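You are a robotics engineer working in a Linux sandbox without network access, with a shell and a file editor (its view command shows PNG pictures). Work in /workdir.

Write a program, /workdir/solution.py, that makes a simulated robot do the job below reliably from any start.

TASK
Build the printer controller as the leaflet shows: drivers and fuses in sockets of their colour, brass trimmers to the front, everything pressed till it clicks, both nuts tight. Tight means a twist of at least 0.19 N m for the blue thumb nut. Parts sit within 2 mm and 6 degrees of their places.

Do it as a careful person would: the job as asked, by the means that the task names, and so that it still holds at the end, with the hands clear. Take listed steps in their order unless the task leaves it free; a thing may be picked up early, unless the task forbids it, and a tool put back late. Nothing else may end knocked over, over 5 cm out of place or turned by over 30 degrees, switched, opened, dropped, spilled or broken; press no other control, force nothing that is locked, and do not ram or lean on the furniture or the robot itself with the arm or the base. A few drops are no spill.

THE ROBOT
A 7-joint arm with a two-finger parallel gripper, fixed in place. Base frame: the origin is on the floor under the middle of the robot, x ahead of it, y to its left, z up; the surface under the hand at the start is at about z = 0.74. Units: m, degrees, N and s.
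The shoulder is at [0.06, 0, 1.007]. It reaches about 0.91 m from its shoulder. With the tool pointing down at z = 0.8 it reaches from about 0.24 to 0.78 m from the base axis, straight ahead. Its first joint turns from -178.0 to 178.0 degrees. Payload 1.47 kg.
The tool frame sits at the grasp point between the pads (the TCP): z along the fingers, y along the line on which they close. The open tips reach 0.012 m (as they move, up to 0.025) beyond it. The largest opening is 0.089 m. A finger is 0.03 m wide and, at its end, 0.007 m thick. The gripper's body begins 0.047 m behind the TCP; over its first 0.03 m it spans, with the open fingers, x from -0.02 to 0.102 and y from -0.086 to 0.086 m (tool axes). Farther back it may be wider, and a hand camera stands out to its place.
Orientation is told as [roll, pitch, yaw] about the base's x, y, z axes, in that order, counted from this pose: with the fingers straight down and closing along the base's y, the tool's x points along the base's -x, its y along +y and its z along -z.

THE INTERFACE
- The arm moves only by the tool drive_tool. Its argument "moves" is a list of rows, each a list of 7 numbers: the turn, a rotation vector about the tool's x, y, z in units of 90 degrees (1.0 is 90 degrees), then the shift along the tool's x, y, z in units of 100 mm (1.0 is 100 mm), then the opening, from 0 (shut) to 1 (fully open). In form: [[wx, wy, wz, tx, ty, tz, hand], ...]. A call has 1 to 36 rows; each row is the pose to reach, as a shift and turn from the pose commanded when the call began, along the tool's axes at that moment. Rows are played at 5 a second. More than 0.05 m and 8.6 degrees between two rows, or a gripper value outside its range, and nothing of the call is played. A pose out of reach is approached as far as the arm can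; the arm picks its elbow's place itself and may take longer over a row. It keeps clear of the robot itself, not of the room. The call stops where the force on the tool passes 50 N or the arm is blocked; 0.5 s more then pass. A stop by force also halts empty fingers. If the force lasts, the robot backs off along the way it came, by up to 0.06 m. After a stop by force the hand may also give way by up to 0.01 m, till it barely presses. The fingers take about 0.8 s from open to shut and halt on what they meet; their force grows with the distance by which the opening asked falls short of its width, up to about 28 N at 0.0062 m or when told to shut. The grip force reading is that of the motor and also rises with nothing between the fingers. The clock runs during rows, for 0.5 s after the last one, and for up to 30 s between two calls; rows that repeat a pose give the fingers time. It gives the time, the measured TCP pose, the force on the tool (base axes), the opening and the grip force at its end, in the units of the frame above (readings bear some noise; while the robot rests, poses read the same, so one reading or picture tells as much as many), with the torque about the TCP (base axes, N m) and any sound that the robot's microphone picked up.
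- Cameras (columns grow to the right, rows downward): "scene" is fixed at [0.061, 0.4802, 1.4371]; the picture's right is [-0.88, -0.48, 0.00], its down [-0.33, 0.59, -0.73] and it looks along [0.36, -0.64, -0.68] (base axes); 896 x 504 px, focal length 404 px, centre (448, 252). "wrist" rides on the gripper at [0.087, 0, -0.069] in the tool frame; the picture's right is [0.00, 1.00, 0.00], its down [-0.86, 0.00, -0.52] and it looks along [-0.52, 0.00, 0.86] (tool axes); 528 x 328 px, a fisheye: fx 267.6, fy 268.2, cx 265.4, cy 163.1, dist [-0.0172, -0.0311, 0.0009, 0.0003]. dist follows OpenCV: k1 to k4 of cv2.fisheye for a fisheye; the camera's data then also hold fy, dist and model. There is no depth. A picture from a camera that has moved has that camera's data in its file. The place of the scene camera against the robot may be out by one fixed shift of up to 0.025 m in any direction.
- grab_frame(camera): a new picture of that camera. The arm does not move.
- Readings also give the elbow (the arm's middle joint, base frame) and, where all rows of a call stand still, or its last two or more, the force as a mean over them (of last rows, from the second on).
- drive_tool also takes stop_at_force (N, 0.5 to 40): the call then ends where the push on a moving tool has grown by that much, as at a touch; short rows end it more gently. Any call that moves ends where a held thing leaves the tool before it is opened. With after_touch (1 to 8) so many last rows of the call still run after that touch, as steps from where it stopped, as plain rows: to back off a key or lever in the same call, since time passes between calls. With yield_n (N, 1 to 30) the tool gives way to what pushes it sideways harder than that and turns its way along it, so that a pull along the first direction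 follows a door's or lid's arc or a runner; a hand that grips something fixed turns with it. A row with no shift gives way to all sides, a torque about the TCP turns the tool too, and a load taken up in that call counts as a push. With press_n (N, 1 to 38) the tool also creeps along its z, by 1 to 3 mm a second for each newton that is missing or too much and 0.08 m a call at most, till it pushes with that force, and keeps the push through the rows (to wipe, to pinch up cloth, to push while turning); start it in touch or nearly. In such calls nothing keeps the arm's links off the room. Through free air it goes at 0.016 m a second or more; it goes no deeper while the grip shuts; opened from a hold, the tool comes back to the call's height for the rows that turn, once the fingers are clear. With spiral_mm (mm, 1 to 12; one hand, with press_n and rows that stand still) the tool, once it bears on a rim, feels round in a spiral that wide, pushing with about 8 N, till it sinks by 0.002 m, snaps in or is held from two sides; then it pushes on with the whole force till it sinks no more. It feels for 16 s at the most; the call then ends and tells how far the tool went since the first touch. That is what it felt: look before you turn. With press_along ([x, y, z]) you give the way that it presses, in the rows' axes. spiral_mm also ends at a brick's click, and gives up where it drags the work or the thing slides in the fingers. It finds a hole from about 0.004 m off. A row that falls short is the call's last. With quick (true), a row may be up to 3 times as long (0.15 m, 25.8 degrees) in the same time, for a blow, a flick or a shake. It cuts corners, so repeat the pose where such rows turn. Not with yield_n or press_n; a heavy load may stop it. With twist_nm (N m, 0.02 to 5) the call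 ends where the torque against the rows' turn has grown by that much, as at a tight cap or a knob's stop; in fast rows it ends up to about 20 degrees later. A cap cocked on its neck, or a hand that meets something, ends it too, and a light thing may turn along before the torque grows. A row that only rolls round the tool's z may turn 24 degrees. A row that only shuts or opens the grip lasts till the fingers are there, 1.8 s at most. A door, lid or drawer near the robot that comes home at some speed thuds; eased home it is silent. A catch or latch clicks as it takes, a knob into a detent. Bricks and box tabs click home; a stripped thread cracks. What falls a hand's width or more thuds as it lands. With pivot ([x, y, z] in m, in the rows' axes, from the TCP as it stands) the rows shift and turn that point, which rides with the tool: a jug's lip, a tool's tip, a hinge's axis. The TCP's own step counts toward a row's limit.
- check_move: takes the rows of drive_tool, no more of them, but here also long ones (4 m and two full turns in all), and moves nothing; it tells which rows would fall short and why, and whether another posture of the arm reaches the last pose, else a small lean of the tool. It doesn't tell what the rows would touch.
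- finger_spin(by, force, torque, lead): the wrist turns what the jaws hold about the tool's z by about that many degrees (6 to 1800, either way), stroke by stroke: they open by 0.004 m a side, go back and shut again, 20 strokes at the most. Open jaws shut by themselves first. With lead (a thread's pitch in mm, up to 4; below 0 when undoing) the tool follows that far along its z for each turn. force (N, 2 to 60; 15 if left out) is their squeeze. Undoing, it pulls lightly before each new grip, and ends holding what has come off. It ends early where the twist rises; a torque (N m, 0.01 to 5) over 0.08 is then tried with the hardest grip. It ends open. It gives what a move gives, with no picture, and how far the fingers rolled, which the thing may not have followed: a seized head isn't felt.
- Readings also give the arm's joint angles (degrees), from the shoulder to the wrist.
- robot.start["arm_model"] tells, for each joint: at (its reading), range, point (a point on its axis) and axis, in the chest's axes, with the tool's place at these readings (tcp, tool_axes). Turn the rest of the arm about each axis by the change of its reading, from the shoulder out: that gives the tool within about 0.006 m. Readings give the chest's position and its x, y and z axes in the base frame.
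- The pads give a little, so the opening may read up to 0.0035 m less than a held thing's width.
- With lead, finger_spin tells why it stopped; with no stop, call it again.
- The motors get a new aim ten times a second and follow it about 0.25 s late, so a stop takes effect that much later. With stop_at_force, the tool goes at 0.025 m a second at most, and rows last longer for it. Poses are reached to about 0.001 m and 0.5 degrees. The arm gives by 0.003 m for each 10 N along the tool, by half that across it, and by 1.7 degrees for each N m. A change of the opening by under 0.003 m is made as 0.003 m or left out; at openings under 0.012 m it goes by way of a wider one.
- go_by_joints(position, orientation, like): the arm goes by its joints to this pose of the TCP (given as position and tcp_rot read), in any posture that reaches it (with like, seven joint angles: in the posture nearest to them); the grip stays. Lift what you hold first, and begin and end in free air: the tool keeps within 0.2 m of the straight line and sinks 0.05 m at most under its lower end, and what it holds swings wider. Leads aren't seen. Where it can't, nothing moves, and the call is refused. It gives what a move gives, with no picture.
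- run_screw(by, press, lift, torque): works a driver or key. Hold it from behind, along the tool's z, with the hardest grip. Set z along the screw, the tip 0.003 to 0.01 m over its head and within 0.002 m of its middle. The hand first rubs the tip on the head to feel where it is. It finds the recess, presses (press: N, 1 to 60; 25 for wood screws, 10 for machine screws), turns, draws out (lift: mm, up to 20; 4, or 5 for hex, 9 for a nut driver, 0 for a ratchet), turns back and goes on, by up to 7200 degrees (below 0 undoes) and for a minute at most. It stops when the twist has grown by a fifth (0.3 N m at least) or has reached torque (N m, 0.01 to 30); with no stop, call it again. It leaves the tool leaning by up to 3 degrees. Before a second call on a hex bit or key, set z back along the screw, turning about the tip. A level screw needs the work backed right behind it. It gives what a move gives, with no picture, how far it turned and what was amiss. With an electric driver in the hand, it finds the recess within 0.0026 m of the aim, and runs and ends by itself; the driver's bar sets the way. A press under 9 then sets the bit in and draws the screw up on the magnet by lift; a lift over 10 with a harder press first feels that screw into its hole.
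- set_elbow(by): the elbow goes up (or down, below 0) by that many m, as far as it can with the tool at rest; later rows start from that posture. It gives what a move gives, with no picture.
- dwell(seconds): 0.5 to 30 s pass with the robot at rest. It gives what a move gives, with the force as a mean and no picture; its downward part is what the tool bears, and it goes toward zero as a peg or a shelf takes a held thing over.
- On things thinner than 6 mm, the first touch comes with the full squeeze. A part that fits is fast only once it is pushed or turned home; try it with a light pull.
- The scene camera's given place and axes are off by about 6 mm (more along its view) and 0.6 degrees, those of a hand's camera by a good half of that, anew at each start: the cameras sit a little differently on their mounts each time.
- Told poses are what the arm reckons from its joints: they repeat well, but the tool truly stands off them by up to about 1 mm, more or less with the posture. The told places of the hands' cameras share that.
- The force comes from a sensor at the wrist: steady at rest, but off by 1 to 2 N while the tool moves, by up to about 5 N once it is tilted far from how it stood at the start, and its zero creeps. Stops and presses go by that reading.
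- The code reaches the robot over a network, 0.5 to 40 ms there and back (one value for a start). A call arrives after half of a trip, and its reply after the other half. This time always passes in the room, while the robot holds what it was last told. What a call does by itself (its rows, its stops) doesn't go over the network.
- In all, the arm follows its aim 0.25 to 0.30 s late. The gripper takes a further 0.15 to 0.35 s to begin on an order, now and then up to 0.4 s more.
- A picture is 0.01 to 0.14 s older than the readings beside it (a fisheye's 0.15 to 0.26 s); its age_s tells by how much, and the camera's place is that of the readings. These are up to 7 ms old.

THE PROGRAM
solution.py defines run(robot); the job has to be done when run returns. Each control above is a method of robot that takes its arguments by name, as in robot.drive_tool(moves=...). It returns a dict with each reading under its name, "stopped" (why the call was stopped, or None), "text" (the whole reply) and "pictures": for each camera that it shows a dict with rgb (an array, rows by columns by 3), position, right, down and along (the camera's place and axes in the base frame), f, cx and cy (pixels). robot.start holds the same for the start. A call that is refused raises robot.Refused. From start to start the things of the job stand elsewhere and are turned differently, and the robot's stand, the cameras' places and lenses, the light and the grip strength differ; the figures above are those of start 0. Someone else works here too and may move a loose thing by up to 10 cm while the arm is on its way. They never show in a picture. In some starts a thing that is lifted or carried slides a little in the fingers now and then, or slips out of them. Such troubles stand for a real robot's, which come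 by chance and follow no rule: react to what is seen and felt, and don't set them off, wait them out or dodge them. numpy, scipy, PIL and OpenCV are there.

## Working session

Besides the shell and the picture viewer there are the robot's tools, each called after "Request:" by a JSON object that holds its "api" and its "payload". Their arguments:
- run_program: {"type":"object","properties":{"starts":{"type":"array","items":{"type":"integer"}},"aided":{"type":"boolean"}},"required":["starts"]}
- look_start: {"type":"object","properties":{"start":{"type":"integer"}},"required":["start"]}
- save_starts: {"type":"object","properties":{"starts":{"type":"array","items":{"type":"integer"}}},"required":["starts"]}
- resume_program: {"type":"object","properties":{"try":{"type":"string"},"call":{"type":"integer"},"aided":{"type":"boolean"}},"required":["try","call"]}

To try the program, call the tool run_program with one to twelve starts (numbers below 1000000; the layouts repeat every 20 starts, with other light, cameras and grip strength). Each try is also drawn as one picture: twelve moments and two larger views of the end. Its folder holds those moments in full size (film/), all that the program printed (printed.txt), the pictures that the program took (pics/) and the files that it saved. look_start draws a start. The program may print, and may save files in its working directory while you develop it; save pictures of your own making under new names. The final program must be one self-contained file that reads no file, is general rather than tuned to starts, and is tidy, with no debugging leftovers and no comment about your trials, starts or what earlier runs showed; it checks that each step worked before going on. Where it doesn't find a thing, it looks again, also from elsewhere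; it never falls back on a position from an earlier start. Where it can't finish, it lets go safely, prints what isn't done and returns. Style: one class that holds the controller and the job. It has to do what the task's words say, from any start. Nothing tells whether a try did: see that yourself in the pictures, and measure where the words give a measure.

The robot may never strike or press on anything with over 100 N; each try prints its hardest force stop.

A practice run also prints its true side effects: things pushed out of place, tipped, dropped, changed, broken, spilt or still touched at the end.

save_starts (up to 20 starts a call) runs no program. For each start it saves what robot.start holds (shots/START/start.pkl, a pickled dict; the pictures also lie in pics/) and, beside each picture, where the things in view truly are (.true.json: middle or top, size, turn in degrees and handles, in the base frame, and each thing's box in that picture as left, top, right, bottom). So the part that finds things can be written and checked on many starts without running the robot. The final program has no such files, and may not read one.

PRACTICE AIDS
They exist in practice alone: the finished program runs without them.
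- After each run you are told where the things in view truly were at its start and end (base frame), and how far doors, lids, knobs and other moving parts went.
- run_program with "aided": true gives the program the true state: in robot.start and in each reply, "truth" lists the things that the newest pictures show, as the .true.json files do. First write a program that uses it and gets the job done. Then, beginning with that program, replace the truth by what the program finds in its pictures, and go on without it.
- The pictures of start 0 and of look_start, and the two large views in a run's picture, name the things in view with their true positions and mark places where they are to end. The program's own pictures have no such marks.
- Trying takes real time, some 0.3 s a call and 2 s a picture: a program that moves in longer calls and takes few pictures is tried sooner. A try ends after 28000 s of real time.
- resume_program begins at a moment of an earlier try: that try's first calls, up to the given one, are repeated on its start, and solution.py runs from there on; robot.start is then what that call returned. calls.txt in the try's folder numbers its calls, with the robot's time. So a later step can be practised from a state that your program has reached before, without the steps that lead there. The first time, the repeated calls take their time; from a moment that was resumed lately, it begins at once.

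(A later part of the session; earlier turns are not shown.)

```bash
cd /workdir && cat src/f_class.py | head -520
```

```text
class ControllerBuilder:
    """The arm's controller and the job."""

    def __init__(self, robot):
        self.robot, self.clicked = robot, False
        self.note(robot.start)
        self.aim, self.opening = self.tool, 1.0
        picture = robot.start["pictures"]["wrist"]
        axes = Rotation.from_matrix(np.c_[picture["right"], picture["down"], picture["along"]])
        self.mount = self.told_mount = inv(self.tool) @ pose(picture["position"], axes.as_matrix())
        self.table = 0.74
        self.base = self.held = self.loose = self.fixed = self.usual = None
        self.views, self.spots, self.fitted, self.bad_grips, self.bad_guesses = [], [], [], [], []
        self.upset = set(FUSES)

    # ------------------------------------------------------------ moving

    def note(self, reply):
        axes = Rotation.from_euler("xyz", reply["tcp_rot"], degrees=True).as_matrix() @ np.diag([-1, 1, -1])
        self.tool, self.gap = pose(reply["position"], axes), reply["finger_gap"]
        self.joints, self.elbow = reply["joint angles"], np.array(reply["elbow"])
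        self.clicked |= any(sound in reply["text"] for sound in ("snap", "click"))
        return reply

    def rows(self, poses):
        rows, last = [], np.zeros(3)
        for T in poses:
            step = inv(self.aim) @ T
            short = Rotation.from_matrix(step[:3, :3]).as_rotvec(degrees=True)
            last = min(short, short - 360 * unit(short + 1e-9), key=lambda way: np.linalg.norm(way - last))
            rows.append([*map(float, last / 90), *map(float, step[:3, 3] * 10), self.opening])
        return rows

    def play(self, poses, **options):
        """One call along the poses; tells whether it ran to its end."""
        reply = self.note(self.robot.drive_tool(moves=self.rows(poses), **options))
        distance, angle = apart(self.tool, poses[-1])
        on_aim = not reply["stopped"] and "press_n" not in options and distance < 3 * MM and angle < 2
        self.aim = poses[-1] if on_aim else self.tool
        return not reply["stopped"] and distance < 15 * MM and angle < 4

    def rest(self):
        self.note(self.robot.dwell(seconds=0.8))
        self.aim = self.tool

    def move(self, *goals, step=0.045):
        poses = subdivide([self.aim, *goals], step, 7.5)
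        for first in range(0, len(poses), 22):
            if not self.play(poses[first:first + 22]):
                raise Trouble("the arm stopped short")

    def settle(self, goal):
        """Goes to a pose nearby as exactly as the arm can."""
        for _ in range(2):
            distance, angle = apart(self.tool, goal)
            if distance < 0.5 * MM and angle < 0.5:
                break
            self.move(goal, step=0.01)
            self.rest()

    def creep(self, goal, force, step):
        """Goes toward a pose till something is touched; tells how much higher the tool stays."""
        poses = subdivide([self.aim, goal], step, 2)
        all(self.play(poses[first:first + 36], stop_at_force=force) for first in range(0, len(poses), 36))
        return self.tool[2, 3] - goal[2, 3]

    def feel(self, goal):
        """Goes down to where a touch is due, at a pose or just under it."""
        if self.creep(shift(0, 0, -5 * MM) @ goal, 4, 1 * MM) < 1 * MM:
            raise Trouble("nothing was felt at its place")

    def press(self, force, **options):
        """Pushes straight down."""
        self.play([self.aim] * 6, press_n=force, press_along=[*map(float, -self.aim[2, :3])], **options)

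    def lift(self, by, step=0.01):
        self.move(shift(0, 0, by) @ self.aim, step=step)

    def set_gap(self, gap):
        self.opening = opening_for(gap)
        self.play([self.aim] * 3)

    def obstacles(self):
        return np.maximum(self.loose, self.fixed)

    def overlap(self, tool, gap, heights):
        """How much of the hand (cubic mm) would be inside things."""
        points, volumes = hand_points(round(gap, 3))
        points = apply(tool, points)
        return volumes[points[:, 2] - self.table < heights[cells_of(points, self.base)]].sum()

    def safe_height(self, stances):
        """The least height of the TCP at which the hand and its load pass well over everything."""
        if self.loose is None:
            return self.table + TRAVEL
        points = hand_points(round(max(self.gap, self.opening * FULL_GAP), 2))[0][::3]
        if self.held:
            points = np.r_[points, apply(self.held.pose, self.held.part.model.points)]
        heights, needed = np.maximum(widened(self.obstacles(), 22 * MM), 18 * MM), 0
        for T in map(from_stance, stances):
            there = apply(T, points)
            needed = max(needed, np.max(heights[cells_of(there, self.base)] - there[:, 2] + T[2, 3]))
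        return self.table + min(needed + 15 * MM, TRAVEL + 0.04)

    def route(self, goal):
        """A way to a pose that the arm can follow: up, round the robot, and down. None if there is none."""
        start = to_stance(self.aim, -self.joints[6])
        ends = [to_stance(goal)]
        if abs(ends[0][3]) > 150:
            ends.append(to_stance(goal, -ends[0][3]))
        for end in ends:
            stances = np.linspace(start, end, 2 + int(np.max(np.abs(end - start) / (6, 0.04, 0.04, 20, 20, 20)))) 
            stances[:, 2] = np.maximum(stances[:, 2], self.safe_height(stances))
            for stance in [*stances] * 2:
                stance[1] -= overstretch(from_stance(stance))
            poses = [*map(from_stance, stances), goal]
            if "every row is in reach" in self.robot.check_move(moves=self.rows(poses))["text"]:
                return poses
        return None

    def mend_posture(self, always=False):
        """The elbow wanders off as the hand moves about; this brings it back over the line from shoulder to hand."""
        if abs(self.joints[2]) > 65 or always:
            angle, _, _, roll, *_ = to_stance(self.aim)
            roll = np.clip(roll, -120, 120)
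            goal = from_stance((angle, 0.42, self.table + 0.22, roll, 0, 0))
            self.move(*self.route(goal) or [shift(0, 0, 0.1) @ self.aim])
            log('mend', np.round(self.joints))
            self.note(self.robot.go_by_joints(position=goal[:3, 3].tolist(), like=[angle, -15, 0, 130, 0, 60, -roll],
                                              orientation=[0, 0, wrap(angle + roll + 180)]))
            log('mended', np.round(self.joints), apart(self.tool, goal))
            self.rest()

    def travel(self, goal):
        poses = self.route(goal)
        if not poses:
            self.mend_posture(always=True)
            poses = self.route(goal)
        if not poses:
            raise Trouble("a pose is out of reach")
        self.move(*poses)

    def best_in_reach(self, options):
        """The cheapest of some options whose tool pose, and the one that is to follow it, the arm can get to."""
        options = [option for option in options if roll_of(option.tool) < 165 and not overstretch(option.tool)]
        for option in sorted(options, key=lambda option: option.cost + 20 * max(roll_of(option.tool) - 135, 0))[:60]:
            if all(self.route(T) for T in (option.tool, *getattr(option, "then", ()))):
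                return option
        raise Trouble("no pose for it is in reach")

    # ------------------------------------------------------------ looking

    def look(self):
        self.rest()
        picture = self.robot.grab_frame(camera="wrist")["pictures"]["wrist"]
        view = Record(tool=self.tool, gap=self.gap, camera=self.tool @ self.mount, softness=0.85,
                      rgb=picture["rgb"].astype(np.float32) / 255, size=picture["rgb"].shape[1::-1],
                      focal=np.array([picture["f"], picture["fy"]]), centre=np.array([picture["cx"], picture["cy"]]),
                      lens=np.r_[picture["dist"][::-1], 1])
        view.hidden = hidden_by_hand(view, 9 if self.mount is self.told_mount else 2)
        return view

    def sight_pose(self, point, distance, side, tilt):
        """The pose from which the camera sees a point a little above the picture's middle, clear of the fingers."""
        T = hand_pose((0, 0, 0), side, tilt)
        return shift(point - apply(T @ self.mount, unit(np.array([0, -0.1, 1])) * distance)) @ T

    def go_see(self, point, distance, sides, tilts):
        """Looks at a point from the first of these stances that is in reach, else from farther out."""
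        outward = unit((point - SHOULDER) * (1, 1, 0))
        stances = itertools.product((0, 0.05, -0.05, 0.1), sides, tilts)
        self.opening = 1.0
        self.mend_posture()
        self.travel(self.best_in_reach(Record(tool=self.sight_pose(point + away * outward, distance, side, tilt),
                                              cost=1000 * rank) for rank, (away, side, tilt) in enumerate(stances)).tool)
        return self.look()

    def close_views(self, point, distance):
        """Two looks at a point from different sides, with the hand and the line of sight clear of things."""
        heights, views = widened(self.obstacles(), 8 * MM) + 10 * MM, []
        self.opening = 1.0
        for _ in range(2):
            self.mend_posture()
            options = []
            for side, tilt, farther in itertools.product(range(0, 360, 30), (0, 20, -15, 40), (0, 0.04, 0.09)):
                T = self.sight_pose(point, distance + farther, side, tilt)
                sight = np.linspace(point, (T @ self.mount)[:3, 3], 20)[2:]
                cost = 300 * np.sum(self.fixed[cells_of(sight, self.base)] > sight[:, 2] - self.table)
                cost += self.overlap(T, FULL_GAP, heights) + 6000 * farther + 5 * abs(tilt) + apart(T, self.tool)[1]
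                cost += sum(30 * max(90 - apart(T, view.tool)[1], 0) for view in views)
                options.append(Record(tool=T, cost=cost))
            self.travel(self.best_in_reach(options).tool)
            views.append(self.look())
        return views

    # ------------------------------------------------------------ getting to know the bench

    def find_base(self):
        """The white cover stands out from afar; the dull base is then looked for in front of it."""
        for angle in bearing(self.tool[:3, 3]) + np.array([0, 45, -45, 90, -90, 22, -22]):
            if abs(angle) > 135:
                continue
            point = SHOULDER + apply(turn(Z, angle), (0.5, 0, self.table))
            view = self.go_see(point, 0.45, [angle], [25, 10])
            likeness, T = find_large(view, COVER.model, shift(point) @ turn(Z, angle - 90), 0.45, 90)
            for ahead in (0.13, 0.22, 0) if likeness > 0.55 else ():
                guess = level(T @ shift(0, -ahead, 0), self.table)
                view = self.go_see(guess[:3, 3], 0.3, [bearing(guess[:3, 3])], [10, 25])
                likeness, base = find_large(view, BASE, guess, 0.24, 30)
                result = fit([view], BASE, base, (10, 10, 5, 0.1, 0.1, 5), (3, 2, 1))
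                if result and likeness > 0.45 and result.score > 0.35:
                    return level(result.pose, self.table)
        raise Trouble("the base was not found")

    def calibrate(self, model, T):
        """Looks at a fixed thing from all round: tells its pose, and sets how the camera really sits on the hand."""
        stances = ((-135, 0, 0.23), (-90, 25, 0.2), (-45, 0, 0.23), (0, 10, 0.21), (45, 0, 0.23), (90, 25, 0.2),
                   (135, 0, 0.23))
        views = [self.go_see(T[:3, 3], distance, [bearing(T[:3, 3]) + roll], [tilt]) for roll, tilt, distance in stances]
        self.mount, T = solve_mount(views, model, T, self.mount, self.told_mount)
        return T

    def survey(self):
        """Looks over the whole bench, and notes where things stand and how high."""
        back = heading(self.base[:3, 1])
        points = [(0.02 + x * s, y, 0) for y, s in ((0.14, 1), (0, -1), (-0.15, 1)) for x in (-0.3, -0.15, 0, 0.15, 0.3)]
        self.views = [self.go_see(point, 0.25, [back, back + 80, back - 80], [25, 12])
                      for point in apply(self.base, points)]
        self.usual = table_tone(self.views, self.base)
        self.loose, bench = height_map(self.views, self.base, self.usual)
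        self.loose[widened(self.fixed, 4 * MM) > 0] = 0
        free = self.loose > 0
        for part in (BOARD, COVER):
            T = None if part in self.fitted else next(self.large_sightings(part), None)
            if T is not None:
                free &= ~self.flatten(part, T, STAND + part.size[2])
        self.spots = spots_on(free, self.base)
        self.loose[~bench] = 50 * MM

    def flatten(self, part, T, height):
        """Lowers the map where a part is known to be, or to have been; tells those cells."""
        cells = widened(solid_heights(part.model, T, self.base), 4 * MM) > 0
        self.loose[cells] = np.minimum(self.loose[cells], height)
        return cells

    def large_sightings(self, part):
        usual = apply(self.base, (0, 0.13 if part is COVER else -0.14, 0.25))
        for view in sorted(self.views, key=lambda view: np.linalg.norm(view.camera[:3, 3] - usual)):
            below = shift(*view.camera[:2, 3], self.table + STAND) @ pose(rot=self.base[:3, :3])
            likeness, T = find_large(view, part.model, below, 0.26, part.period // 2)
            if likeness > 0.5:
                yield T

    def rests_of(self, part):
        return part.rests + part.falls if part in self.upset else part.rests

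    def promise(self, part, spot):
        """How like the part a spot of the survey looked, and where; each vain visit counts against it."""
        if part not in spot.matches:
            matches = [find_small(view, part, self.rests_of(part), spot.at, spot.search, 30)[0]
                       for view in views_of(self.views, spot.at)[:2]] or [(0, shift(spot.at))]
            alone = spot.area < (3.4 * part.radius) ** 2 and self.loose[cells_of(spot.at, self.base)] < 50 * MM
            spot.matches[part] = np.mean([score for score, _ in matches]) + 0.15 * alone, matches[0][1]
        score, T = spot.matches[part]
        visits = sum(tried is part and apart(T, S)[0] < 15 * MM for tried, S in self.bad_guesses)
        return score - 0.2 * visits, T

    def guesses(self, part, count, least):
        if part.tips < 0:
            yield from itertools.islice(self.large_sightings(part), 2)
            return
        for _ in range(count):
            score, T = max((self.promise(part, spot) for spot in self.spots), key=lambda match: match[0],
                           default=(0, None))
            log('ranked', part.name, round(float(score), 2), T is not None and show(T)[:2])
            if score > least:
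                yield T

    def inspect(self, part, T):
        """The exact pose of a part that should be near T, or None."""
        middle = apply(T, part.middle)
        if part.tips < 0:
            views = self.close_views(middle, 0.2)
            _, T = find_large(views[0], part.model, T, 0.2, 10)
            result = fit(views, part.model, T, (5, 5, 2, 1, 1, 3), (3, 2, 1, 1))
            log('inspect', part.name, result and (show(result.pose), round(result.score, 2)))
            if not result or result.score < 0.4:
                return None
            T = result.pose
            for z in self.table, self.table + STAND:
                if abs(T[2, 3] - z) < 5 * MM and T[2, 2] > 0.998:
                    return fit(views, part.model, level(T, z), (2, 2, 0.05, 0.05, 0.05, 2)).pose
            return T
        views = self.close_views(middle, 0.16)
        result = recognise(views, part, self.rests_of(part), np.r_[middle[:2], self.table], 18 * MM)
        log('inspect', part.name, result and (show(result.pose), round(result.score, 2), round(result.likeness, 2), bool(has_its_colour(views, part, result.pose, self.usual))))
        if not result or result.score + result.likeness < 1.1 or not has_its_colour(views, part, result.pose, self.usual):
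            return None
        T = result.pose
        return level(T, T[2, 3] if T[2, 3] > self.table + 2.5 * MM else self.table) if T[2, 2] > 0.995 else T

    def locate(self, part):
        """Inspects the likeliest places. If the part is at none of them, surveys the bench anew, and in the end
        searches those pictures all over."""
        for stage, (count, least) in enumerate(((3, 0.68), (4, 0.6), (8, 0.45))):
            if stage == 1:
                self.survey()
            if stage == 2:
                self.spots += [Record(at=point, area=1, search=20 * MM, matches={})
                               for point in bench_points(self.base, 0)[45:300:15, 15:400:15].reshape(-1, 3)]
            for guess in self.guesses(part, count, least):
                if (T := self.inspect(part, guess)) is not None:
                    return T
                self.bad_guesses.append((part, guess))
        raise Trouble("it was not found")

    # ------------------------------------------------------------ taking and putting down

    def seat_for(self, part, seat, hold):
        """Of the seat's poses that look the same, the one that suits the hand with this hold best; or None."""
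        seats = [seat @ turn(Z, yaw) for yaw in range(0, 360, part.period)]
        if hold[2, 2] > -0.7:
            return None
        if abs(hold[2, 2]) < 0.93:
            return min(seats, key=lambda S: (S @ inv(hold))[:3, 0] @ self.base[:3, 1])
        best = min(seats, key=lambda S: roll_of(S @ inv(hold)))
        return best if roll_of(best @ inv(hold)) < 140 else None

    def choose_grip(self, part, T, seat, detour):
        """The grip that keeps clearest of other things; one that can fit the part at once is preferred."""
        own = widened(solid_heights(part.model, T, self.base), 4 * MM) > 0
        heights, grips = np.maximum(self.loose * ~own, self.fixed), []
        flat = np.abs(T[2, :3]).max() > 0.995 and footing(part, T)[0][2, 3] < self.table + 2 * MM
        for grip in [*top_grips(part, T), *(slanted_grips(part, T) if flat else ())]:
            across = abs(grip.tool[:3, 1] @ T[:3, 0]) > 0.7
            direct = part in FUSES and across if grip.slanted else grip.plain and upright(T)
            grip.seat = self.seat_for(part, seat, inv(grip.tool) @ T) if direct else None
            grip.cost += self.overlap(grip.tool, grip.gap, heights) * (5 if grip.slanted else 1)
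            if grip.seat is None and not grip.slanted:
                grip.cost += 1e6 if part in FUSES and upright(T) else detour
            if part in FUSES and across == upright(T):
                grip.cost += 700
            grip.cost += sum(2000 for tool in self.bad_grips if np.all(np.less(apart(tool, grip.tool), (5 * MM, 10))))
            grips.append(grip)
        grip = self.best_in_reach(grips)
        log('grip', part.name, show(inv(T) @ grip.tool), 'cost', round(grip.cost), 'w', round(grip.width / MM, 1), 'gap', round(grip.gap / MM, 1), 'slanted' * grip.slanted, 'direct' * (grip.seat is not None))
        return grip

    def take(self, part, T, grip):
        """Looks once more from just above the part, then grips it."""
        above = shift(0, 0, part.size[2] + 12 * MM)
        self.mend_posture()
        self.opening = opening_for(grip.gap)
        self.travel(above @ grip.tool)
        result = fit([self.look()], part.model, T, (2, 2, 0.05, 0.05, 0.05, 4))
        log('hover', result and (show(result.pose), round(result.score, 2), 'off', twist_between(T, result.pose)[:2] / MM))
        if not result or result.score < 0.35 or apart(result.pose, T)[0] > 4 * MM:
            raise Trouble("it is no longer where it was")
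        tool, T = result.pose @ inv(T) @ grip.tool, result.pose
        self.settle(above @ tool)
        self.bad_grips.append(tool)
        if grip.slanted:
            self.creep(shift(0, 0, 3 * MM) @ tool, 5, 2.5 * MM)
            short = self.creep(shift(0, 0, -2.5 * MM) @ tool, 3, 0.6 * MM)
            log('slant touch', short / MM - 2.5)
            self.rest()
            self.settle(shift(0, 0, 0.5 * MM) @ pose(np.r_[tool[:2, 3], self.tool[2, 3]], tool[:3, :3]))
            short = self.tool[2, 3] - tool[2, 3]
        else:
            short = self.creep(tool, 5, 2 * MM)
        if short > (2.5 * MM if upright(T) else 4.5 * MM):
            raise Trouble("a finger met something")
        self.rest()
        self.set_gap(0)
        least = grip.width - 3 * MM if upright(T) or grip.slanted else 3 * MM
        if not least < self.gap < grip.width + 3 * MM:
            raise Trouble("the grip missed it")
        self.bad_grips.pop()
        hold = inv(tool) @ T
        hold = pose(hold[:3, 3] + (inv(self.tool) @ tool)[:3, 3] * (1, 0, 1), hold[:3, :3])
        self.held = Record(part=part, pose=hold, rest=T, width=self.gap)
        middle = apply(T, part.middle)
        self.spots = [spot for spot in self.spots if np.linalg.norm((spot.at - middle)[:2]) > 0.7 * part.radius]
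        self.flatten(part, T, max(footing(part, T)[0][2, 3] - self.table, 0) * 1.2)
        self.lift(12 * MM, 3 * MM)

    def release(self, play=9 * MM):
        gap, self.held = self.held.width + play, None
        self.set_gap(gap)
        self.lift(30 * MM)

    def free_spots(self):
        """The roomiest places on the bench within easy reach."""
        points = bench_points(self.base, 0)
        room = cv2.distanceTransform(np.uint8(self.obstacles() == 0), cv2.DIST_L2, 5) * CELL
        reach = np.linalg.norm((points - SHOULDER)[..., :2], axis=2)
        merit = np.minimum(room, 0.055) - 0.3 * np.maximum(np.abs(reach - 0.42) - 0.1, 0)
        merit -= 0.02 * np.linalg.norm(points - self.base[:3, 3], axis=2)
        for _ in range(8):
            cell = np.unravel_index(merit.argmax(), merit.shape)
            yield points[cell], merit[cell]
            merit[np.linalg.norm(points - points[cell], axis=2) < 0.04] = -1

    def choose_place(self, rest):
        """A free place for the held part, lying as in the pose rest, with room for the grip that is to follow."""
        part, heights, options = self.held.part, widened(self.obstacles(), 8 * MM), []
        lying = inv(footing(part, rest)[0]) @ rest
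        for (point, merit), yaw in itertools.product(self.free_spots(), range(0, 360, 15)):
            T = shift(point) @ turn(Z, yaw) @ lying
            tool = T @ inv(self.held.pose)
            cost = self.overlap(tool, self.held.width + 9 * MM, heights) + roll_of(tool) - 2e4 * merit
            then = list(slanted_grips(part, T))[:1]
            for grip in then:
                cost += 3 * self.overlap(grip.tool, grip.gap, heights) + 4 * abs(roll_of(grip.tool) - 80)
            options.append(Record(tool=shift(0, 0, 10 * MM) @ tool, cost=cost, pose=T, then=[grip.tool for grip in then]))
        return self.best_in_reach(options)

    def put_down(self, rest):
        """Sets the held part on a free place; tells its pose there."""
        part = self.held.part
        for _ in range(3):
            place = self.choose_place(rest)
            self.travel(place.tool)
            short = self.creep(shift(0, 0, -14 * MM) @ place.tool, 3, 1 * MM)
            log('put down', show(place.pose), 'cost', round(place.cost), 'touch', round(short / MM - 4, 1))
            self.rest()
            self.loose = np.maximum(self.loose, solid_heights(part.model, place.pose, self.base))
            if short < 9 * MM:
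                break
            self.lift(15 * MM)
        self.release()
        self.spots.append(Record(at=apply(place.pose, part.middle), area=0, search=8 * MM,
                                 matches={part: (1.2, place.pose)}))
        return place.pose

    def fetch(self, part, seat):
        """Gets the part into the hand in a way that suits its seat, moving or turning it over first if need be."""
        T = self.locate(part)
        for detour in (300, 3000, 3e4, 3e4, 3e4):
            grip = self.choose_grip(part, T, seat, detour)
            self.take(part, T, grip)
            if grip.seat is not None:
                return grip.seat
            rest = self.held.rest
            T = self.inspect(part, self.put_down(turn(grip.tool[:3, 1], -90) @ rest if grip.slanted else rest))
            if T is None:
                raise Trouble("it did not stay where it was put")
        raise Trouble("no grip on it suits its seat")

    # ------------------------------------------------------------ fitting

    def check_hold(self):
        """Looks how the part sits in the fingers."""
        held, view = self.held, self.look()
        if self.gap < held.width - 2 * MM:
            self.held = None
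            raise Trouble("it slipped out of the fingers")
        result = fit([view], held.part.model, self.tool @ held.pose, (1.5, 0.7, 0.7, 0.3, 3, 0.5), axes=self.tool[:3, :3])
        if result:
            tw = twist_between(held.pose, inv(self.tool) @ result.pose)
            log('in hand', round(result.score, 2), tw[:3] / MM, np.degrees(tw[3:]), 'gap', round((self.gap - held.width) / MM, 1))
            if result.score > 0.45 and np.linalg.norm(tw[:3]) > 2.2 * MM:
                held.pose = inv(self.tool) @ result.pose

    def offer(self, seat):
        """Brings the held part over its seat and lowers it till it touches; tells the tool's pose for the seat."""
        entry = self.held.part.entry
        self.travel(shift(0, 0, entry + 12 * MM) @ seat @ inv(self.held.pose))
        self.check_hold()
        goal = seat @ inv(self.held.pose)
        self.settle(shift(0, 0, entry + 3 * MM) @ goal)
        self.feel(goal)
        return goal

    def insert(self, seat):
        """Puts the held part in its place and presses it till it clicks. The cover has no catch."""
        part, self.clicked = self.held.part, False
        goal = self.offer(seat)
        self.press(7)
        log('offered', (self.tool[:3, 3] - goal[:3, 3]) / MM)
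        if self.tool[2, 3] - goal[2, 3] > 3 * MM and not self.clicked:
            self.press(10, spiral_mm=3)
            log('spiralled', (self.tool[:3, 3] - goal[:3, 3]) / MM)
            if self.tool[2, 3] - goal[2, 3] > 3.3 * MM and not self.clicked:
                raise Trouble("it did not go into its place")
        for force in (16, 26):
            if not self.clicked and part is not COVER and self.tool[2, 3] > goal[2, 3] - 1.5 * MM:
                self.press(force)
        log('pressed', (self.tool[:3, 3] - goal[:3, 3]) / MM, self.clicked)
        self.press(3)
        self.release()
        if not self.clicked and part is not COVER:
            self.push_home(part, seat)

    def push_home(self, part, seat):
        """Presses on a part that sits in its place with the shut fingertips."""
        top = apply(seat, (0, -2 * MM, 1.6 * MM) if part is BOARD else (0, 2 * MM * (part in DRIVERS), part.size[2]))
        goal = hand_pose(top + tip_reach(0) * Z, heading(self.base[:3, 1]) + 90)
        self.opening = 0
        self.travel(shift(0, 0, 15 * MM) @ goal)
        self.rest()
        self.settle(shift(0, 0, 10 * MM) @ goal)
        self.feel(goal)
        log('tips touch', (self.tool[:3, 3] - goal[:3, 3]) / MM)
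        for force in (20, 35):
            if not self.clicked:
                self.press(force)
        log('pushed', (self.tool[:3, 3] - goal[:3, 3]) / MM, self.clicked)
        self.press(3)
        self.lift(30 * MM)
        if not self.clicked:
            raise Trouble("it did not click")

    def screw_on(self, seat):
        """Sets the held nut on its stud and turns it down till the twist tells that it is tight."""
        goal = self.offer(seat)
        self.press(4)
        log('nut offered', (self.tool[:3, 3] - goal[:3, 3]) / MM)
```

```bash
cd /workdir && sed -n 520,600p src/f_class.py; cat src/z_dev.py; cat x1.py; cat mk.sh; cat lg; cat ed.py
```

```text
        log('nut offered', (self.tool[:3, 3] - goal[:3, 3]) / MM)
        self.held, rolled, tight = None, 0, False
        while rolled < 4000 and not tight:
            reply = self.note(self.robot.finger_spin(by=1080, force=15, torque=NUT_TWIST, lead=NUT_PITCH))
            rolled, tight = rolled + max(reply["fingers rolled"], 100), "rose to the torque" in reply["text"]
            log('spun', (self.tool[:3, 3] - goal[:3, 3]) / MM, rolled, reply['stopped'])
        self.aim, self.opening = self.tool, opening_for(self.gap)
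        self.lift(30 * MM)
        if not tight or rolled < 1500:
            raise Trouble("it did not come tight on the cover")

    def recover(self):
        """Frees the hand, setting down whatever it still holds loose."""
        self.rest()
        if self.held and not self.clicked and self.gap > self.held.width - 2 * MM:
            self.lift(30 * MM)
            self.put_down(self.held.rest)
        else:
            self.held = None
            self.set_gap(self.gap + 6 * MM)
            self.lift(30 * MM)

    def fit_part(self, part, seat):
        for _ in range(6):
            self.clicked = False
            try:
                (self.screw_on if part is NUT else self.insert)(self.fetch(part, seat))
            except (Trouble, self.robot.Refused) as trouble:
                print(f"{part.name}: {trouble}")
                log('TROUBLE', part.name, trouble)
                self.upset.add(part)
                self.recover()
                if not self.clicked:
                    continue
            self.fitted.append(part)
            self.fixed = np.maximum(self.fixed, solid_heights(part.model, seat, self.base))
            return
        raise Trouble(f"the {part.name} is not fitted")

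    def prepare(self):
        self.base = self.calibrate(BASE, self.find_base())
        self.fixed = solid_heights(BASE, self.base, self.base)
        self.survey()


import pickle, time, sys, traceback
np.set_printoptions(precision=1, suppress=True, linewidth=200)
SHOTS = []
_look = ControllerBuilder.look
def _logged_look(self):
    v = _look(self)
    v.joints = self.joints
    f = sys._getframe(1); names = []
    while f and len(names) < 5:
        if f.f_code.co_name[0] != '<': names.append(f.f_code.co_name)
        f = f.f_back
    v.name = '<'.join(names); v.number = len(SHOTS); v.step = len(self.fitted)
    if self.held: v.hold, v.part = self.held.pose, self.held.part.name
    SHOTS.append(packed(v))
    return v
ControllerBuilder.look = _logged_look
def packed(v):
    d = dict(vars(v)); d['rgb'] = np.uint8(np.round(v.rgb * 255)); d.pop('hidden'); return d
def unpacked(d):
    v = Record(**d); v.rgb = v.rgb.astype(np.float32) / 255; v.hidden = hidden_by_hand(v, 2); return v
def show(T):
    return np.round(np.r_[T[:3, 3] * 1000, Rotation.from_matrix(T[:3, :3]).as_euler('xyz', degrees=True)], 1).tolist()

LOG = open('log.txt', 'w')
_KEEP = ('stops so far', 'mean force','clock','position','tcp_rot','ft_force','torque','finger_gap','grasp_force','joint angles','elbow','chest position','chest axes',"joints allow a turn about the tool's z of")
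def log(*a):
    print('#', *[str(x).replace('np.float64', '').replace('array', '') for x in a], file=LOG, flush=True)
class Spy:
    def __init__(self, robot, n=0):
        self.r, self.start, self.n, self.Refused, self.spent = robot, robot.start, n, robot.Refused, 0
    def __getattr__(self, name):
        def call(**kw):
            self.n += 1
            f = sys._getframe(1); who = []
            while f and len(who) < 4:
                if f.f_code.co_name not in ('play', 'move', '<genexpr>', '<listcomp>', '<lambda>', 'run', '_logged_look'): who.append(f.f_code.co_name)
                f = f.f_back
            t = time.time(); o = getattr(self.r, name)(**kw); self.spent += time.time() - t
            extra = [l.replace('the force on the tool changed by as much as was asked; the commanded pose now lies on the', 'TOUCH').split(" row's line")[0][:420] for l in o['text'].split('\n') if l.split(':')[0] not in _KEEP]
            opts = {k: v for k, v in kw.items() if k not in ('moves', 'press_along')}
            def out(*a): print(self.n, *a, file=LOG, flush=True)
            if name == 'check_move':
                if 'every row' not in o['text']: out('check', '<'.join(who[1:3]), o['text'][18:130])
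            elif name == 'grab_frame': out('picture', len(SHOTS), '<'.join(who[1:]))
            elif name != 'dwell' or extra:
                out('<'.join(who[:2]), name if name != 'drive_tool' else len(kw['moves']), *opts.values(), *np.round(np.array(o['position']) * 1000, 1), o['tcp_rot'], 'F', o['ft_force'], 'g', round(o['finger_gap'] * 1000, 1), 'q7', int(o['joint angles'][6]), *extra)
            return o
        return call
ALL = {p.name: p for p in [BOARD, COVER, *SMALL_PARTS]}
def checkpoint(b, tag):
    b.rest()
    d = {k: v for k, v in vars(b).items() if k not in ('robot', 'views', 'fitted', 'held')}
    d['upset'] = [p.name for p in b.upset]; d['bad_guesses'] = [(p.name, T) for p, T in b.bad_guesses]
    d['spots'] = [Record(**{**vars(s), 'matches': {p.name: m for p, m in s.matches.items()}}) for s in b.spots]
    d['fitted'] = [p.name for p in b.fitted]; d['n'] = b.robot.n
    d['held'] = b.held and {**vars(b.held), 'part': b.held.part.name}
    if b.views is not getattr(checkpoint, 'last', None):
        checkpoint.last, checkpoint.file = b.views, f'survey_{tag}.pkl'
        pickle.dump([packed(v) for v in b.views], open(checkpoint.file, 'wb'))
    d['survey_file'] = checkpoint.file
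    for k in ('loose', 'fixed'): d[k] = cv2.imencode('.png', np.uint16(d[k] * 1e5))[1]
    pickle.dump(d, open(f'state_{tag}.pkl', 'wb'))
    log(f'==== checkpoint {tag} call {b.robot.n} real {time.time() - T0:.0f} sim {b.robot.spent:.0f}')
def restore(robot, folder, tag):
    d = pickle.load(open(f'{folder}/state_{tag}.pkl', 'rb'))
    b = ControllerBuilder.__new__(ControllerBuilder)
    b.robot = robot and Spy(robot, d['n'])
    b.views = [unpacked(v) for v in pickle.load(open(f'{folder}/{d.pop("survey_file")}', 'rb'))]
    b.bad_grips = []; vars(b).update(d); b.fitted = [ALL[n] for n in b.fitted]
    b.upset = {ALL[n] for n in d.get('upset', [f.name for f in FUSES])}; b.bad_guesses = [(ALL[n], T) for n, T in d.get('bad_guesses', [])]
    b.usual = table_tone(b.views, b.base)
    for s in b.spots: s.matches = {ALL[n]: m for n, m in s.matches.items()}; s.search = getattr(s, 'search', 8 * MM)
    if b.held: b.held = Record(**{**b.held, 'part': ALL[b.held['part']]})
    for k in ('loose', 'fixed'): setattr(b, k, cv2.imdecode(d[k], -1).astype(np.float32) / 1e5)
    return b
T0 = time.time()
def dev_run(robot, resume=None, until=99, body=None, only=None):
    try:
        if resume: b = restore(robot, '/workdir/runs/' + resume[0], resume[1])
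        else:
            b = ControllerBuilder(Spy(robot)); b.prepare()
            log('base', show(b.base), 'mount', twist_between(b.told_mount, b.mount)[:3] / MM, len(b.spots), 'spots')
        if body: return body(b)
        for i, (part, seat) in list(enumerate(leaflet()))[len(b.fitted):until]:
            if only and i not in only: continue
            checkpoint(b, i)
            b.fit_part(part, b.base @ seat)
        checkpoint(b, len(b.fitted))
    except BaseException:
        print(traceback.format_exc()[-400:] if not isinstance(sys.exc_info()[1], Trouble) else sys.exc_info()[1]); log('END', traceback.format_exc())
    finally:
        pickle.dump(SHOTS, open('views.pkl', 'wb'))
def run(robot):
    def body(b):
        part = DRIVERS[0]
        T = b.locate(part)
        for side in (0, 90):
          for tips in (5, 5.5, 6, 6.5, 7, 7.5, 8):
            w = 0.0203 if side == 0 else 0.0152
            goal = T @ turn(Z, side) @ hand_pose((0, 0, tips * MM + tip_reach(w)), 0)
            b.opening = opening_for(w + 0.01)
            if tips == 5: b.travel(shift(0, 0, 0.02) @ goal)
            b.move(shift(0, 0, 0.006) @ goal); b.move(goal, step=0.002); b.rest(); z = b.tool[2, 3] - goal[2, 3]
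            b.opening = 0
            o = b.note(b.robot.drive_tool(moves=b.rows([b.aim] * 3)))
            log(side, tips, round(z / MM, 1), 'gap', b.gap, 'F', o['ft_force'], o['grasp_force'], o['stopped'] and o['stopped'][:50])
            b.rest(); b.set_gap(w + 0.01)
        b.lift(0.03)
        b.opening = 0
        goal = hand_pose(T[:3, 3] + (0.03, 0, tip_reach(0)), 0)
        b.travel(shift(0, 0, 0.01) @ goal); b.feel(goal)
        for mode in range(3):
            b.press(26); log('pressed', b.tool[2, 3])
            if mode == 1: b.rest(); log('rested', b.tool[2, 3])
            for k in range(3):
                o = b.note(b.robot.drive_tool(moves=[[0, 0, 0, 0, 0, -0.1 * (mode < 2 or k > 0), 0]])); log('lift10', o['position'], o['ft_force'], o['text'][-200:].replace('\n', '|') if k == 0 else '')
            b.rest(); b.move(shift(0, 0, 0.005) @ goal, step=0.01); b.feel(goal)
        b.lift(0.04)
    dev_run(robot, resume=('019_start11', 1), body=body)
#!/bin/bash
# mk.sh [extra files]: solution.py = src/[a-y]_*.py + extras
cd /workdir; cat src/[a-y]_*.py "$@" > solution.py; python3 -m py_compile solution.py
#!/bin/bash
# lg run start from to : raw log between call numbers
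awk -v a=$3 -v b=$4 '/^[0-9]/{n=$1} n>=a&&n<=b' runs/$1_start$2/log.txt | grep -v " picture " | cut -c1-${5:-230}
def sub(f,*pairs):
    f='/workdir/src/'+f; s=open(f).read()
    for a,b in zip(pairs[::2],pairs[1::2]):
        assert a in s,a
        s=s.replace(a,b)
    open(f,'w').write(s)
def between(f,a,b,new):
    f='/workdir/src/'+f; s=open(f).read(); i=s.index(a); j=s.index(b,i) if b else len(s)
    open(f,'w').write(s[:i]+new+s[j:])
```

```bash
cd /workdir && cat src/a_geom.py src/c_parts.py src/d_arm.py
```

```text
import functools
import itertools
from types import SimpleNamespace as Record

import cv2
import numpy as np
from scipy.optimize import least_squares
from scipy.spatial.transform import Rotation

MM = 1e-3
X, Y, Z = np.eye(3)


# ---------------------------------------------------------------- poses (4 x 4, metres)

def pose(at=(0, 0, 0), rot=np.eye(3)):
    T = np.eye(4)
    T[:3, :3], T[:3, 3] = rot, at
    return T


def shift(*by):
    return pose(np.ravel(by))


def turn(axis, degrees):
    return pose(rot=Rotation.from_rotvec(np.multiply(axis, degrees), degrees=True).as_matrix())


DOWN = turn(X, 180)


def inv(T):
    return pose(-T[:3, :3].T @ T[:3, 3], T[:3, :3].T)


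def apply(T, points):
    return np.asarray(points) @ T[:3, :3].T + T[:3, 3]


def nudge(T, twist):
    """T shifted along the outer axes and turned about its own origin."""
    return pose(T[:3, 3] + twist[:3], Rotation.from_rotvec(twist[3:]).as_matrix() @ T[:3, :3])


def twist_between(A, B):
    """The twist that nudges A into B."""
    return np.r_[B[:3, 3] - A[:3, 3], Rotation.from_matrix(B[:3, :3] @ A[:3, :3].T).as_rotvec()]


def apart(A, B):
    """Distance (m) and angle (degrees) between two poses."""
    twist = twist_between(A, B)
    return np.linalg.norm(twist[:3]), np.degrees(np.linalg.norm(twist[3:]))


def heading(vector):
    return np.degrees(np.arctan2(vector[1], vector[0]))


def level(T, z):
    """T set level at a height."""
    return shift(*T[:2, 3], z) @ turn(Z, heading(T[:3, 0]))


def wrap(degrees):
    return (degrees + 180) % 360 - 180


def unit(vector):
    return vector / np.linalg.norm(vector, axis=-1, keepdims=True)


# ---------------------------------------------------------------- views (a fisheye, or with no lens a pinhole)

def project(view, points):
    """Pixels of points in the base frame."""
    p = apply(inv(view.camera), points)
    r = np.hypot(p[..., 0], p[..., 1]) + 1e-12
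    angle = np.minimum(np.arctan2(r, p[..., 2]), 1.5)
    bent = np.tan(angle) if view.lens is None else angle * np.polyval(view.lens, angle ** 2)
    return view.centre + view.focal * p[..., :2] * (bent / r)[..., None]


def rays(view, pixels):
    """Unit directions in the base frame through pixels."""
    p = (np.asarray(pixels, float) - view.centre) / view.focal
    bent = np.hypot(p[..., 0], p[..., 1]) + 1e-12
    angle = np.arctan(bent)
    for _ in range(0 if view.lens is None else 6):
        angle = np.minimum(bent / np.polyval(view.lens, angle ** 2), 1.5)
    local = np.concatenate([p * (np.sin(angle) / bent)[..., None], np.cos(angle)[..., None]], -1)
    return local @ view.camera[:3, :3].T


def on_level(view, pixels, z):
    """Where the rays through pixels meet the level z."""
    ray, eye = rays(view, pixels), view.camera[:3, 3]
    return eye + ray * ((z - eye[2]) / np.minimum(ray[..., 2], -0.05))[..., None]


def sample(view, image, points, outside=0):
    """What an image of this view shows at a grid of points."""
    uv = project(view, points).astype(np.float32)
    return cv2.remap(image, uv[..., 0], uv[..., 1], cv2.INTER_LINEAR, borderValue=(outside,) * 3)


def pixel_grid(size):
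    return np.dstack(np.meshgrid(np.arange(size[0]), np.arange(size[1])))


def plan_view(view, middle, half, step):
    """The view as a camera in its place, looking straight down, would show a square round middle."""
    eye, n = view.camera[:3, 3], int(2 * half / step)
    plan = Record(camera=shift(eye) @ DOWN, focal=(eye[2] - middle[2]) / step, lens=None, size=(n, n), step=step,
                  centre=(n - 1) / 2 + (eye - middle)[:2] * (1, -1) / step)
    points = on_level(plan, pixel_grid(plan.size), middle[2])
    coarser = step * view.focal[0] / np.linalg.norm(eye - middle)
    plan.rgb = sample(view, blur(view.rgb, 0.4 * coarser), points)
    plan.hidden = sample(view, view.hidden.astype(np.float32), points, outside=1) > 0
    plan.softness = np.hypot(view.softness / coarser, 0.4)
    return plan


# ---------------------------------------------------------------- the kit (mm; x right, y back, z up from the foot)

SIDES = (-1, 1)
DRIVER_COLOURS = ("red", "green", "purple", "white", "blue")
DRIVER_X = (-68.2, -34.1, 0, 34.1, 68.2)
BACK_ROW, FRONT_ROW = 14.5, -17.8
FUSE_X = {"red": -37.5, "yellow": 37.5}
HEADER_X = (-74.5, 74.5)
STUD_X = (-108.6, 108.6)
STAND = 12 * MM
NUT_PITCH, NUT_TWIST = 1.4, 0.25


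def base_solids():
    solids = [block("slate", 205.2, 57.2, (0, 4.1))]
    for s in SIDES:
        solids += [block("slate", (s * 102.6, s * 114.8), 57.2, (0, 43)),
                   block("slate", (s * 114.8, s * 136.6), 24, (0, 4)),
                   rod("steel", (s * 127.4, 0), 8.7, (4, 5.8)),
                   rod("steel", (s * 108.6, 0), 4.8, (43, 58)),
                   rod("slate", (s * 92, 18), 4.5, (10, 16))]
    return solids + [rod("slate", (x, s * 18), 9.5, (4.1, 10)) for x in (-92, 0, 92) for s in SIDES]


def socket_solids(paint, x, y, crosswise=False):
    def bar(paint, offset, width, length, z):
        if crosswise:
            return block(paint, about(x, length), about(y + offset, width), z)
        return block(paint, about(x + offset, width), about(y, length), z)

    return ([bar(paint, 0, 7.6, 22.85, (1.6, 7.3))] + [bar(paint, s * 6.35, 5.1, 22.85, (1.6, 9.9)) for s in SIDES]
            + [bar("dark " + paint, s * 6.35, 2.4, 20.5, mark(9.9)) for s in SIDES])


def board_solids():
    solids = [block("navy", 200, 58, (0, 1.6))] + [rod("black", (s * 91.6, 18), 4.4, mark(1.6)) for s in SIDES]
    for paint, x in zip(DRIVER_COLOURS, DRIVER_X):
        solids += socket_solids(paint, x, BACK_ROW)
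    for x in (-51.2, -17.1, 17.1, 51.2):
        solids += [block("black", about(x, 5.6), about(19, 5.6), (1.6, 2.9)), rod("steel", (x, 8.1), 5.2, (1.6, 6))]
    for paint, x in FUSE_X.items():
        solids += [block(paint, about(x, 21.3), about(FRONT_ROW, 7.1), (1.6, 8.7)),
                   block("dark " + paint, about(x, 18.4), about(FRONT_ROW, 2.8), mark(8.7))]
    for x in HEADER_X:
        solids += frame("pine", (x, FRONT_ROW), (22.5, 11.4), 1.3, (1.6, 9.6))
    return solids + socket_solids("black", 0, FRONT_ROW, crosswise=True)


def cover_solids():
    solids = [block("white", 230, 58.2, (0, 3.9)), rod("teal", (0, 0), 31.8, mark(3.9))]
    solids += frame("white", (0, 0), (47.2, 47.2), 2.4, (3.9, 7.5))
    for s in SIDES:
        solids.append(rod("steel", (s * 108.5, 0), 7.2, mark(3.9)))
        solids += [block("black", about(s * (39 + 8 * i), 1.8), 36.2, mark(3.9)) for i in range(6)]
    return solids


def module_solids(paint):
    solids = [block(paint, 15.2, 20.3, (8.6, 10.1))]
    for s in SIDES:
        solids.append(block("black", about(s * 6.35, 2.5), 20.3, (6, 8.6)))
        for y in (np.arange(8) - 3.5) * 2.54:
            solids += [block("brass", about(s * 6.35, 0.7), about(y, 0.7), (0, 6)),
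                       block("brass", about(s * 6.35, 1.2), about(y, 1.2), mark(10.1))]
    return solids


def driver_solids(paint):
    return module_solids(paint) + [block("black", 9, about(2, 9), (10.1, 11.1)),
                                   rod("brass", (0, -7.8), 4.3, (10.1, 11.7))]


def radio_solids():
    return module_solids("black") + [block("steel", 9.8, 13.7, (10.1, 12.8))]


def sink_solids():
    return ([block("metal", 13, 13, (0, 2.4)), block("dark metal", 13, 13, mark(2.4))]
            + [block("metal", about(i * 2.975, 1.1), 13, (2.42, 11.6)) for i in range(-2, 3)])


def fuse_solids(paint):
    return ([block(paint, 18.8, 5, (7, 19))] + [block("steel", about(s * 4.6, 5.2), 0.8, (0, 7)) for s in SIDES]
            + [block("dark " + paint, about(s * 1.3, 1.8), 3, mark(19)) for s in SIDES])


def terminal_solids():
    solids = [block("green", 21, 11, (8, 21)), block("green", 18, 7, (0, 8))]
    for x in (np.arange(4) - 1.5) * 5.05:
        solids += [rod("steel", (15, x), 3.1, span, axis=1) for span in ((-5.52, -5.5), mark(5.5))]
        solids.append(block("black", about(x, 3), 3.8, mark(21)))
    return solids


def fan_solids():
    corners = [(18, -20), (20, -18), (20, 18), (18, 20), (-18, 20), (-20, 18), (-20, -18), (-18, -20)]
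    return ([prism("black", corners, 0, 10), rod("dark black", (0, 0), 36, mark(10)),
             rod("blue", (0, 0), 16.4, mark(10.03))]
            + [rod("slate", (x * 15.6, y * 15.6), 4.4, mark(10)) for x in SIDES for y in SIDES])


def nut_solids():
    return [rod("blue", (0, 0), 24.5, (0, 12)), rod("brass", (0, 0), 9.4, mark(12)),
            rod("black", (0, 0), 6.3, mark(12.03))]


class Part(Record):
    __eq__, __hash__ = object.__eq__, object.__hash__


def kind(name, solids, period, tips, entry, rests=(Z,), falls=(-Z, X, Y), shank=16.3, holder=0):
    """A kind of part. It looks the same after a turn by period. rests are the axes that may point up as it lies
    ready, falls those that may after a mishap. The fingertips reach down to the height tips on it, or to shank
    when it is taken lying. It meets its place at entry over its seat. Upright, it waits at the height holder."""
    model = build(solids)
    low, high = model.points.min(0), model.points.max(0)

    def lying(ups):
        return [(shift(0, 0, holder * MM), period) if up is Z else (resting(model, up), period if up[2] == -1 else 360)
                for up in ups]

    return Part(name=name, model=model, paint=solids[0].paint, size=high - low, middle=(low + high) / 2,
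                radius=np.linalg.norm(high - low) / 2, period=period, rests=lying(rests), falls=lying(falls),
                tips=tips * MM, entry=entry * MM, shank=shank * MM)


BASE = build(base_solids())
BOARD = kind("board", board_solids(), 360, -4, 5)
COVER = kind("cover", cover_solids(), 180, -4, 15)
DRIVERS = [kind(paint + " driver", driver_solids(paint), 360, 5.6, 6, falls=(-Z, X, Y, -Y)) for paint in DRIVER_COLOURS]
SINK = kind("heat sink", sink_solids(), 180, 3, 2)
FUSES = [kind(paint + " fuse", fuse_solids(paint), 180, 10, 5, (Z, Y), (Y + 0.4 * Z, Y - 0.4 * Z, -Z, X), 12.5, 5)
         for paint in FUSE_X]
RADIO = kind("radio module", radio_solids(), 180, 5.6, 6)
TERMINAL = kind("terminal block", terminal_solids(), 180, 11, 7, (Z, Y), (-Z, X))
FAN = kind("fan", fan_solids(), 90, 5, 4)
NUT = kind("thumb nut", nut_solids(), 30, 3, 7)
SMALL_PARTS = [*DRIVERS, SINK, *FUSES, RADIO, TERMINAL, FAN, NUT]


def leaflet():
    """The steps in their order: a part and its seat on the base."""
    def on_board(x, y, z):
        return shift(x * MM, y * MM, (11 + z) * MM)

    return [(BOARD, on_board(0, 0, 0)),
            *((driver, on_board(x, BACK_ROW, 4.2)) for driver, x in zip(DRIVERS, DRIVER_X)),
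            *((SINK, on_board(x, BACK_ROW + 2, 15.4)) for x in DRIVER_X),
            *((fuse, on_board(x, FRONT_ROW, 4.2)) for fuse, x in zip(FUSES, FUSE_X.values())),
            (RADIO, on_board(0, FRONT_ROW, 4.2) @ turn(Z, 90)),
            *((TERMINAL, on_board(x, FRONT_ROW, 2.6)) for x in HEADER_X),
            (COVER, shift(0, 0, 43.8 * MM)),
            (FAN, shift(0, 0, 48 * MM)),
            *((NUT, shift(x * MM, 0, 48 * MM)) for x in STUD_X)]


# ---------------------------------------------------------------- the hand

SHOULDER, SHOULDER_HEIGHT = np.array([0.06, 0, 0]), 1.007
FULL_GAP = 89 * MM
TRAVEL = 0.15


def hand_pose(at, side, tilt=0):
    """The fingers pointing down at a place, the camera toward the heading side, then swung up by tilt."""
    return shift(at) @ turn(Z, side) @ DOWN @ turn(Y, tilt)


def tip_reach(gap):
    """How far the fingertips stand out beyond the TCP."""
    return np.interp(gap / MM, (0, 13, 22, 40, 58, 67, 89), (24.8, 25.3, 25.3, 24.2, 21.7, 19.5, 12.6)) * MM


def opening_for(gap):
    return float(np.interp(gap / MM, (0, 12.9, 22.1, 36, 70.9, 88.8), (0, 0.15, 0.25, 0.4, 0.8, 1)))


def hand_boxes(gap):
    """Boxes (low and high corner, tool frame) round the fingers, their linkage, the body, camera and wrist."""
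    g, tip = gap / 2 / MM, tip_reach(gap) / MM
    finger = [((-15, g, tip - 19), (15, g + 7.5, tip)), ((-15, g, tip - 45), (15, g + 12.5, tip - 17)),
              ((-17, g, tip - 58), (17, g + 20, tip - 42)), ((-19, g, -55), (19, g + 38, tip - 52))]
    boxes = [np.sort(np.array(box) * (1, s, 1), axis=0) for box in finger for s in SIDES]
    return np.array(boxes + [((-26, -62, -77), (26, 62, -44)), ((-52, -55, -150), (52, 55, -77)),
                             ((20, -26, -100), (108, 26, -44)), ((-48, -48, -340), (48, 48, -150))]) * MM


@functools.lru_cache
def hand_points(gap):
    """Points that fill the hand's boxes, and the volume (cubic mm) that each stands for."""
    points, volumes = [], []
    for low, high in hand_boxes(gap):
        counts = np.clip(np.round((high - low) / (3 * MM)), 2, 8).astype(int)
        points += itertools.product(*map(np.linspace, low, high, counts))
        volumes += [np.prod((high - low) / MM / counts)] * np.prod(counts)
    return np.array(points), np.array(volumes)


def corners_of(low, high):
    return np.array(list(itertools.product(*zip(low, high))))


def bearing(point):
    return heading(point - SHOULDER)


def to_stance(T, roll_near=0):
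    """A pose as bearing, reach, height, roll of the wrist and lean: blending these keeps off the wrist's stop."""
    at, across = T[:3, 3], np.cross(-Z, T[:3, 2])
    lean = across / (np.linalg.norm(across) + 1e-12) * np.degrees(np.arctan2(np.linalg.norm(across), -T[2, 2]))
    roll = heading((turn(-lean, 1) @ T)[:3, 0]) - bearing(at)
    lean = apply(turn(Z, -bearing(at)), lean)
    return np.r_[bearing(at), np.hypot(*(at - SHOULDER)[:2]), at[2], roll_near + wrap(roll - roll_near), lean[:2]]


def from_stance(stance):
    angle, reach, height, roll, *lean = stance
    return shift(SHOULDER) @ turn(Z, angle) @ shift(reach, 0, height) @ turn((*lean, 0), 1) @ hand_pose((0, 0, 0), roll)


def roll_of(T):
    return abs(to_stance(T)[3])


def overstretch(T):
    """How far the wrist would be beyond the arm's comfortable reach."""
    x, y, z = apply(inv(T), SHOULDER + SHOULDER_HEIGHT * Z)
    return max(np.hypot(np.hypot(x, y) - 0.076, z + 0.247) - 0.63, 0)


def subdivide(poses, metres, degrees):
    """The poses after the first, with enough between them that no step is longer than given."""
    steps = []
    for A, B in zip(poses, poses[1:]):
        length, angle = apart(A, B)
        n = int(max(length / metres, angle / degrees)) + 1
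        steps += [nudge(A, twist_between(A, B) * k / n) for k in range(1, n + 1)]
    return steps


class Trouble(Exception):
    """A step that did not work out."""


def hidden_by_hand(view, margin):
    """The pixels that show the fingers or the lens's dark corners."""
    mask = np.uint8(np.linalg.norm(pixel_grid(view.size) - view.centre, axis=2) > view.focal[0] * 0.97)
    for box in hand_boxes(view.gap)[:8]:
        outline = cv2.convexHull(np.round(project(view, apply(view.tool, corners_of(*box)))).astype(np.int32))
        cv2.fillConvexPoly(mask, outline, 1)
    return grow(mask, margin)


# ---------------------------------------------------------------- ways to take hold

SLANT = 60


def upright(T):
    return T[2, 2] > 0.85


def footing(part, T):
    """The level frame under the middle of a part, along its most level edges, and the part's size in it."""
    F = turn(Z, heading(T[:3, np.argmin(np.abs(T[2, :3]))]))
    points = apply(inv(F) @ T, part.model.points)
    low, high = points.min(0), points.max(0)
    return F @ shift(*(low + high)[:2] / 2, low[2]), high - low


def top_grips(part, T):
    """Grips from above. Only the plain ones, centred and straight, leave room to fit the part."""
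    F, size = footing(part, T)
    tips = part.tips if upright(T) else 1.2 * MM
    for side in range(0, 360, min(90, part.period)):
        width = size[1] if side % 180 == 0 else size[0]
        leans = (0, -12, 12, -24, 24, 36, 48) if part.tips > 0 else (0,)
        for offset, lean, play in itertools.product((0, -8, 8), leans, (10, 5)) if width < 70 * MM else ():
            edge = np.sign(lean) * 15 * MM
            low = max(tips - abs(edge) * np.sin(np.radians(abs(lean))), min(tips, 1.2 * MM))
            corner = (offset * MM - edge * (1 - abs(lean) / 45), 0, low)
            tool = F @ turn(Z, side) @ hand_pose(corner, 0, lean) @ shift(edge, 0, -tip_reach(width))
            yield Record(tool=tool, width=width, gap=width + play * MM, slanted=False,
                         plain=lean == 0 and (offset == 0 or part.tips < 0),
                         cost=8 * abs(offset) + 6 * abs(lean) + 15 * (10 - play))


def slanted_grips(part, T):
    """Grips on a lying part from which a quarter turn of the hand brings its top up, or nearer to that."""
    F, size = footing(part, T)
    for side in range(0, 360, 90):
        ahead = F @ turn(Z, side)
        length, width = size[:2] if side % 180 == 0 else size[1::-1]
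        if ahead[:3, 0] @ T[:3, 2] < -0.9 or T[2, 2] < -0.9:
            corner = (length / 2 - min(part.shank, length + 1.5 * MM), 0, 0.6 * MM)
            tool = ahead @ hand_pose(corner, 0, SLANT) @ shift(15 * MM, 0, -tip_reach(width))
            yield Record(tool=tool, width=width, gap=width + 10 * MM, slanted=True, plain=False,
                         cost=20 * length / MM * (T[2, 2] < -0.9))
```

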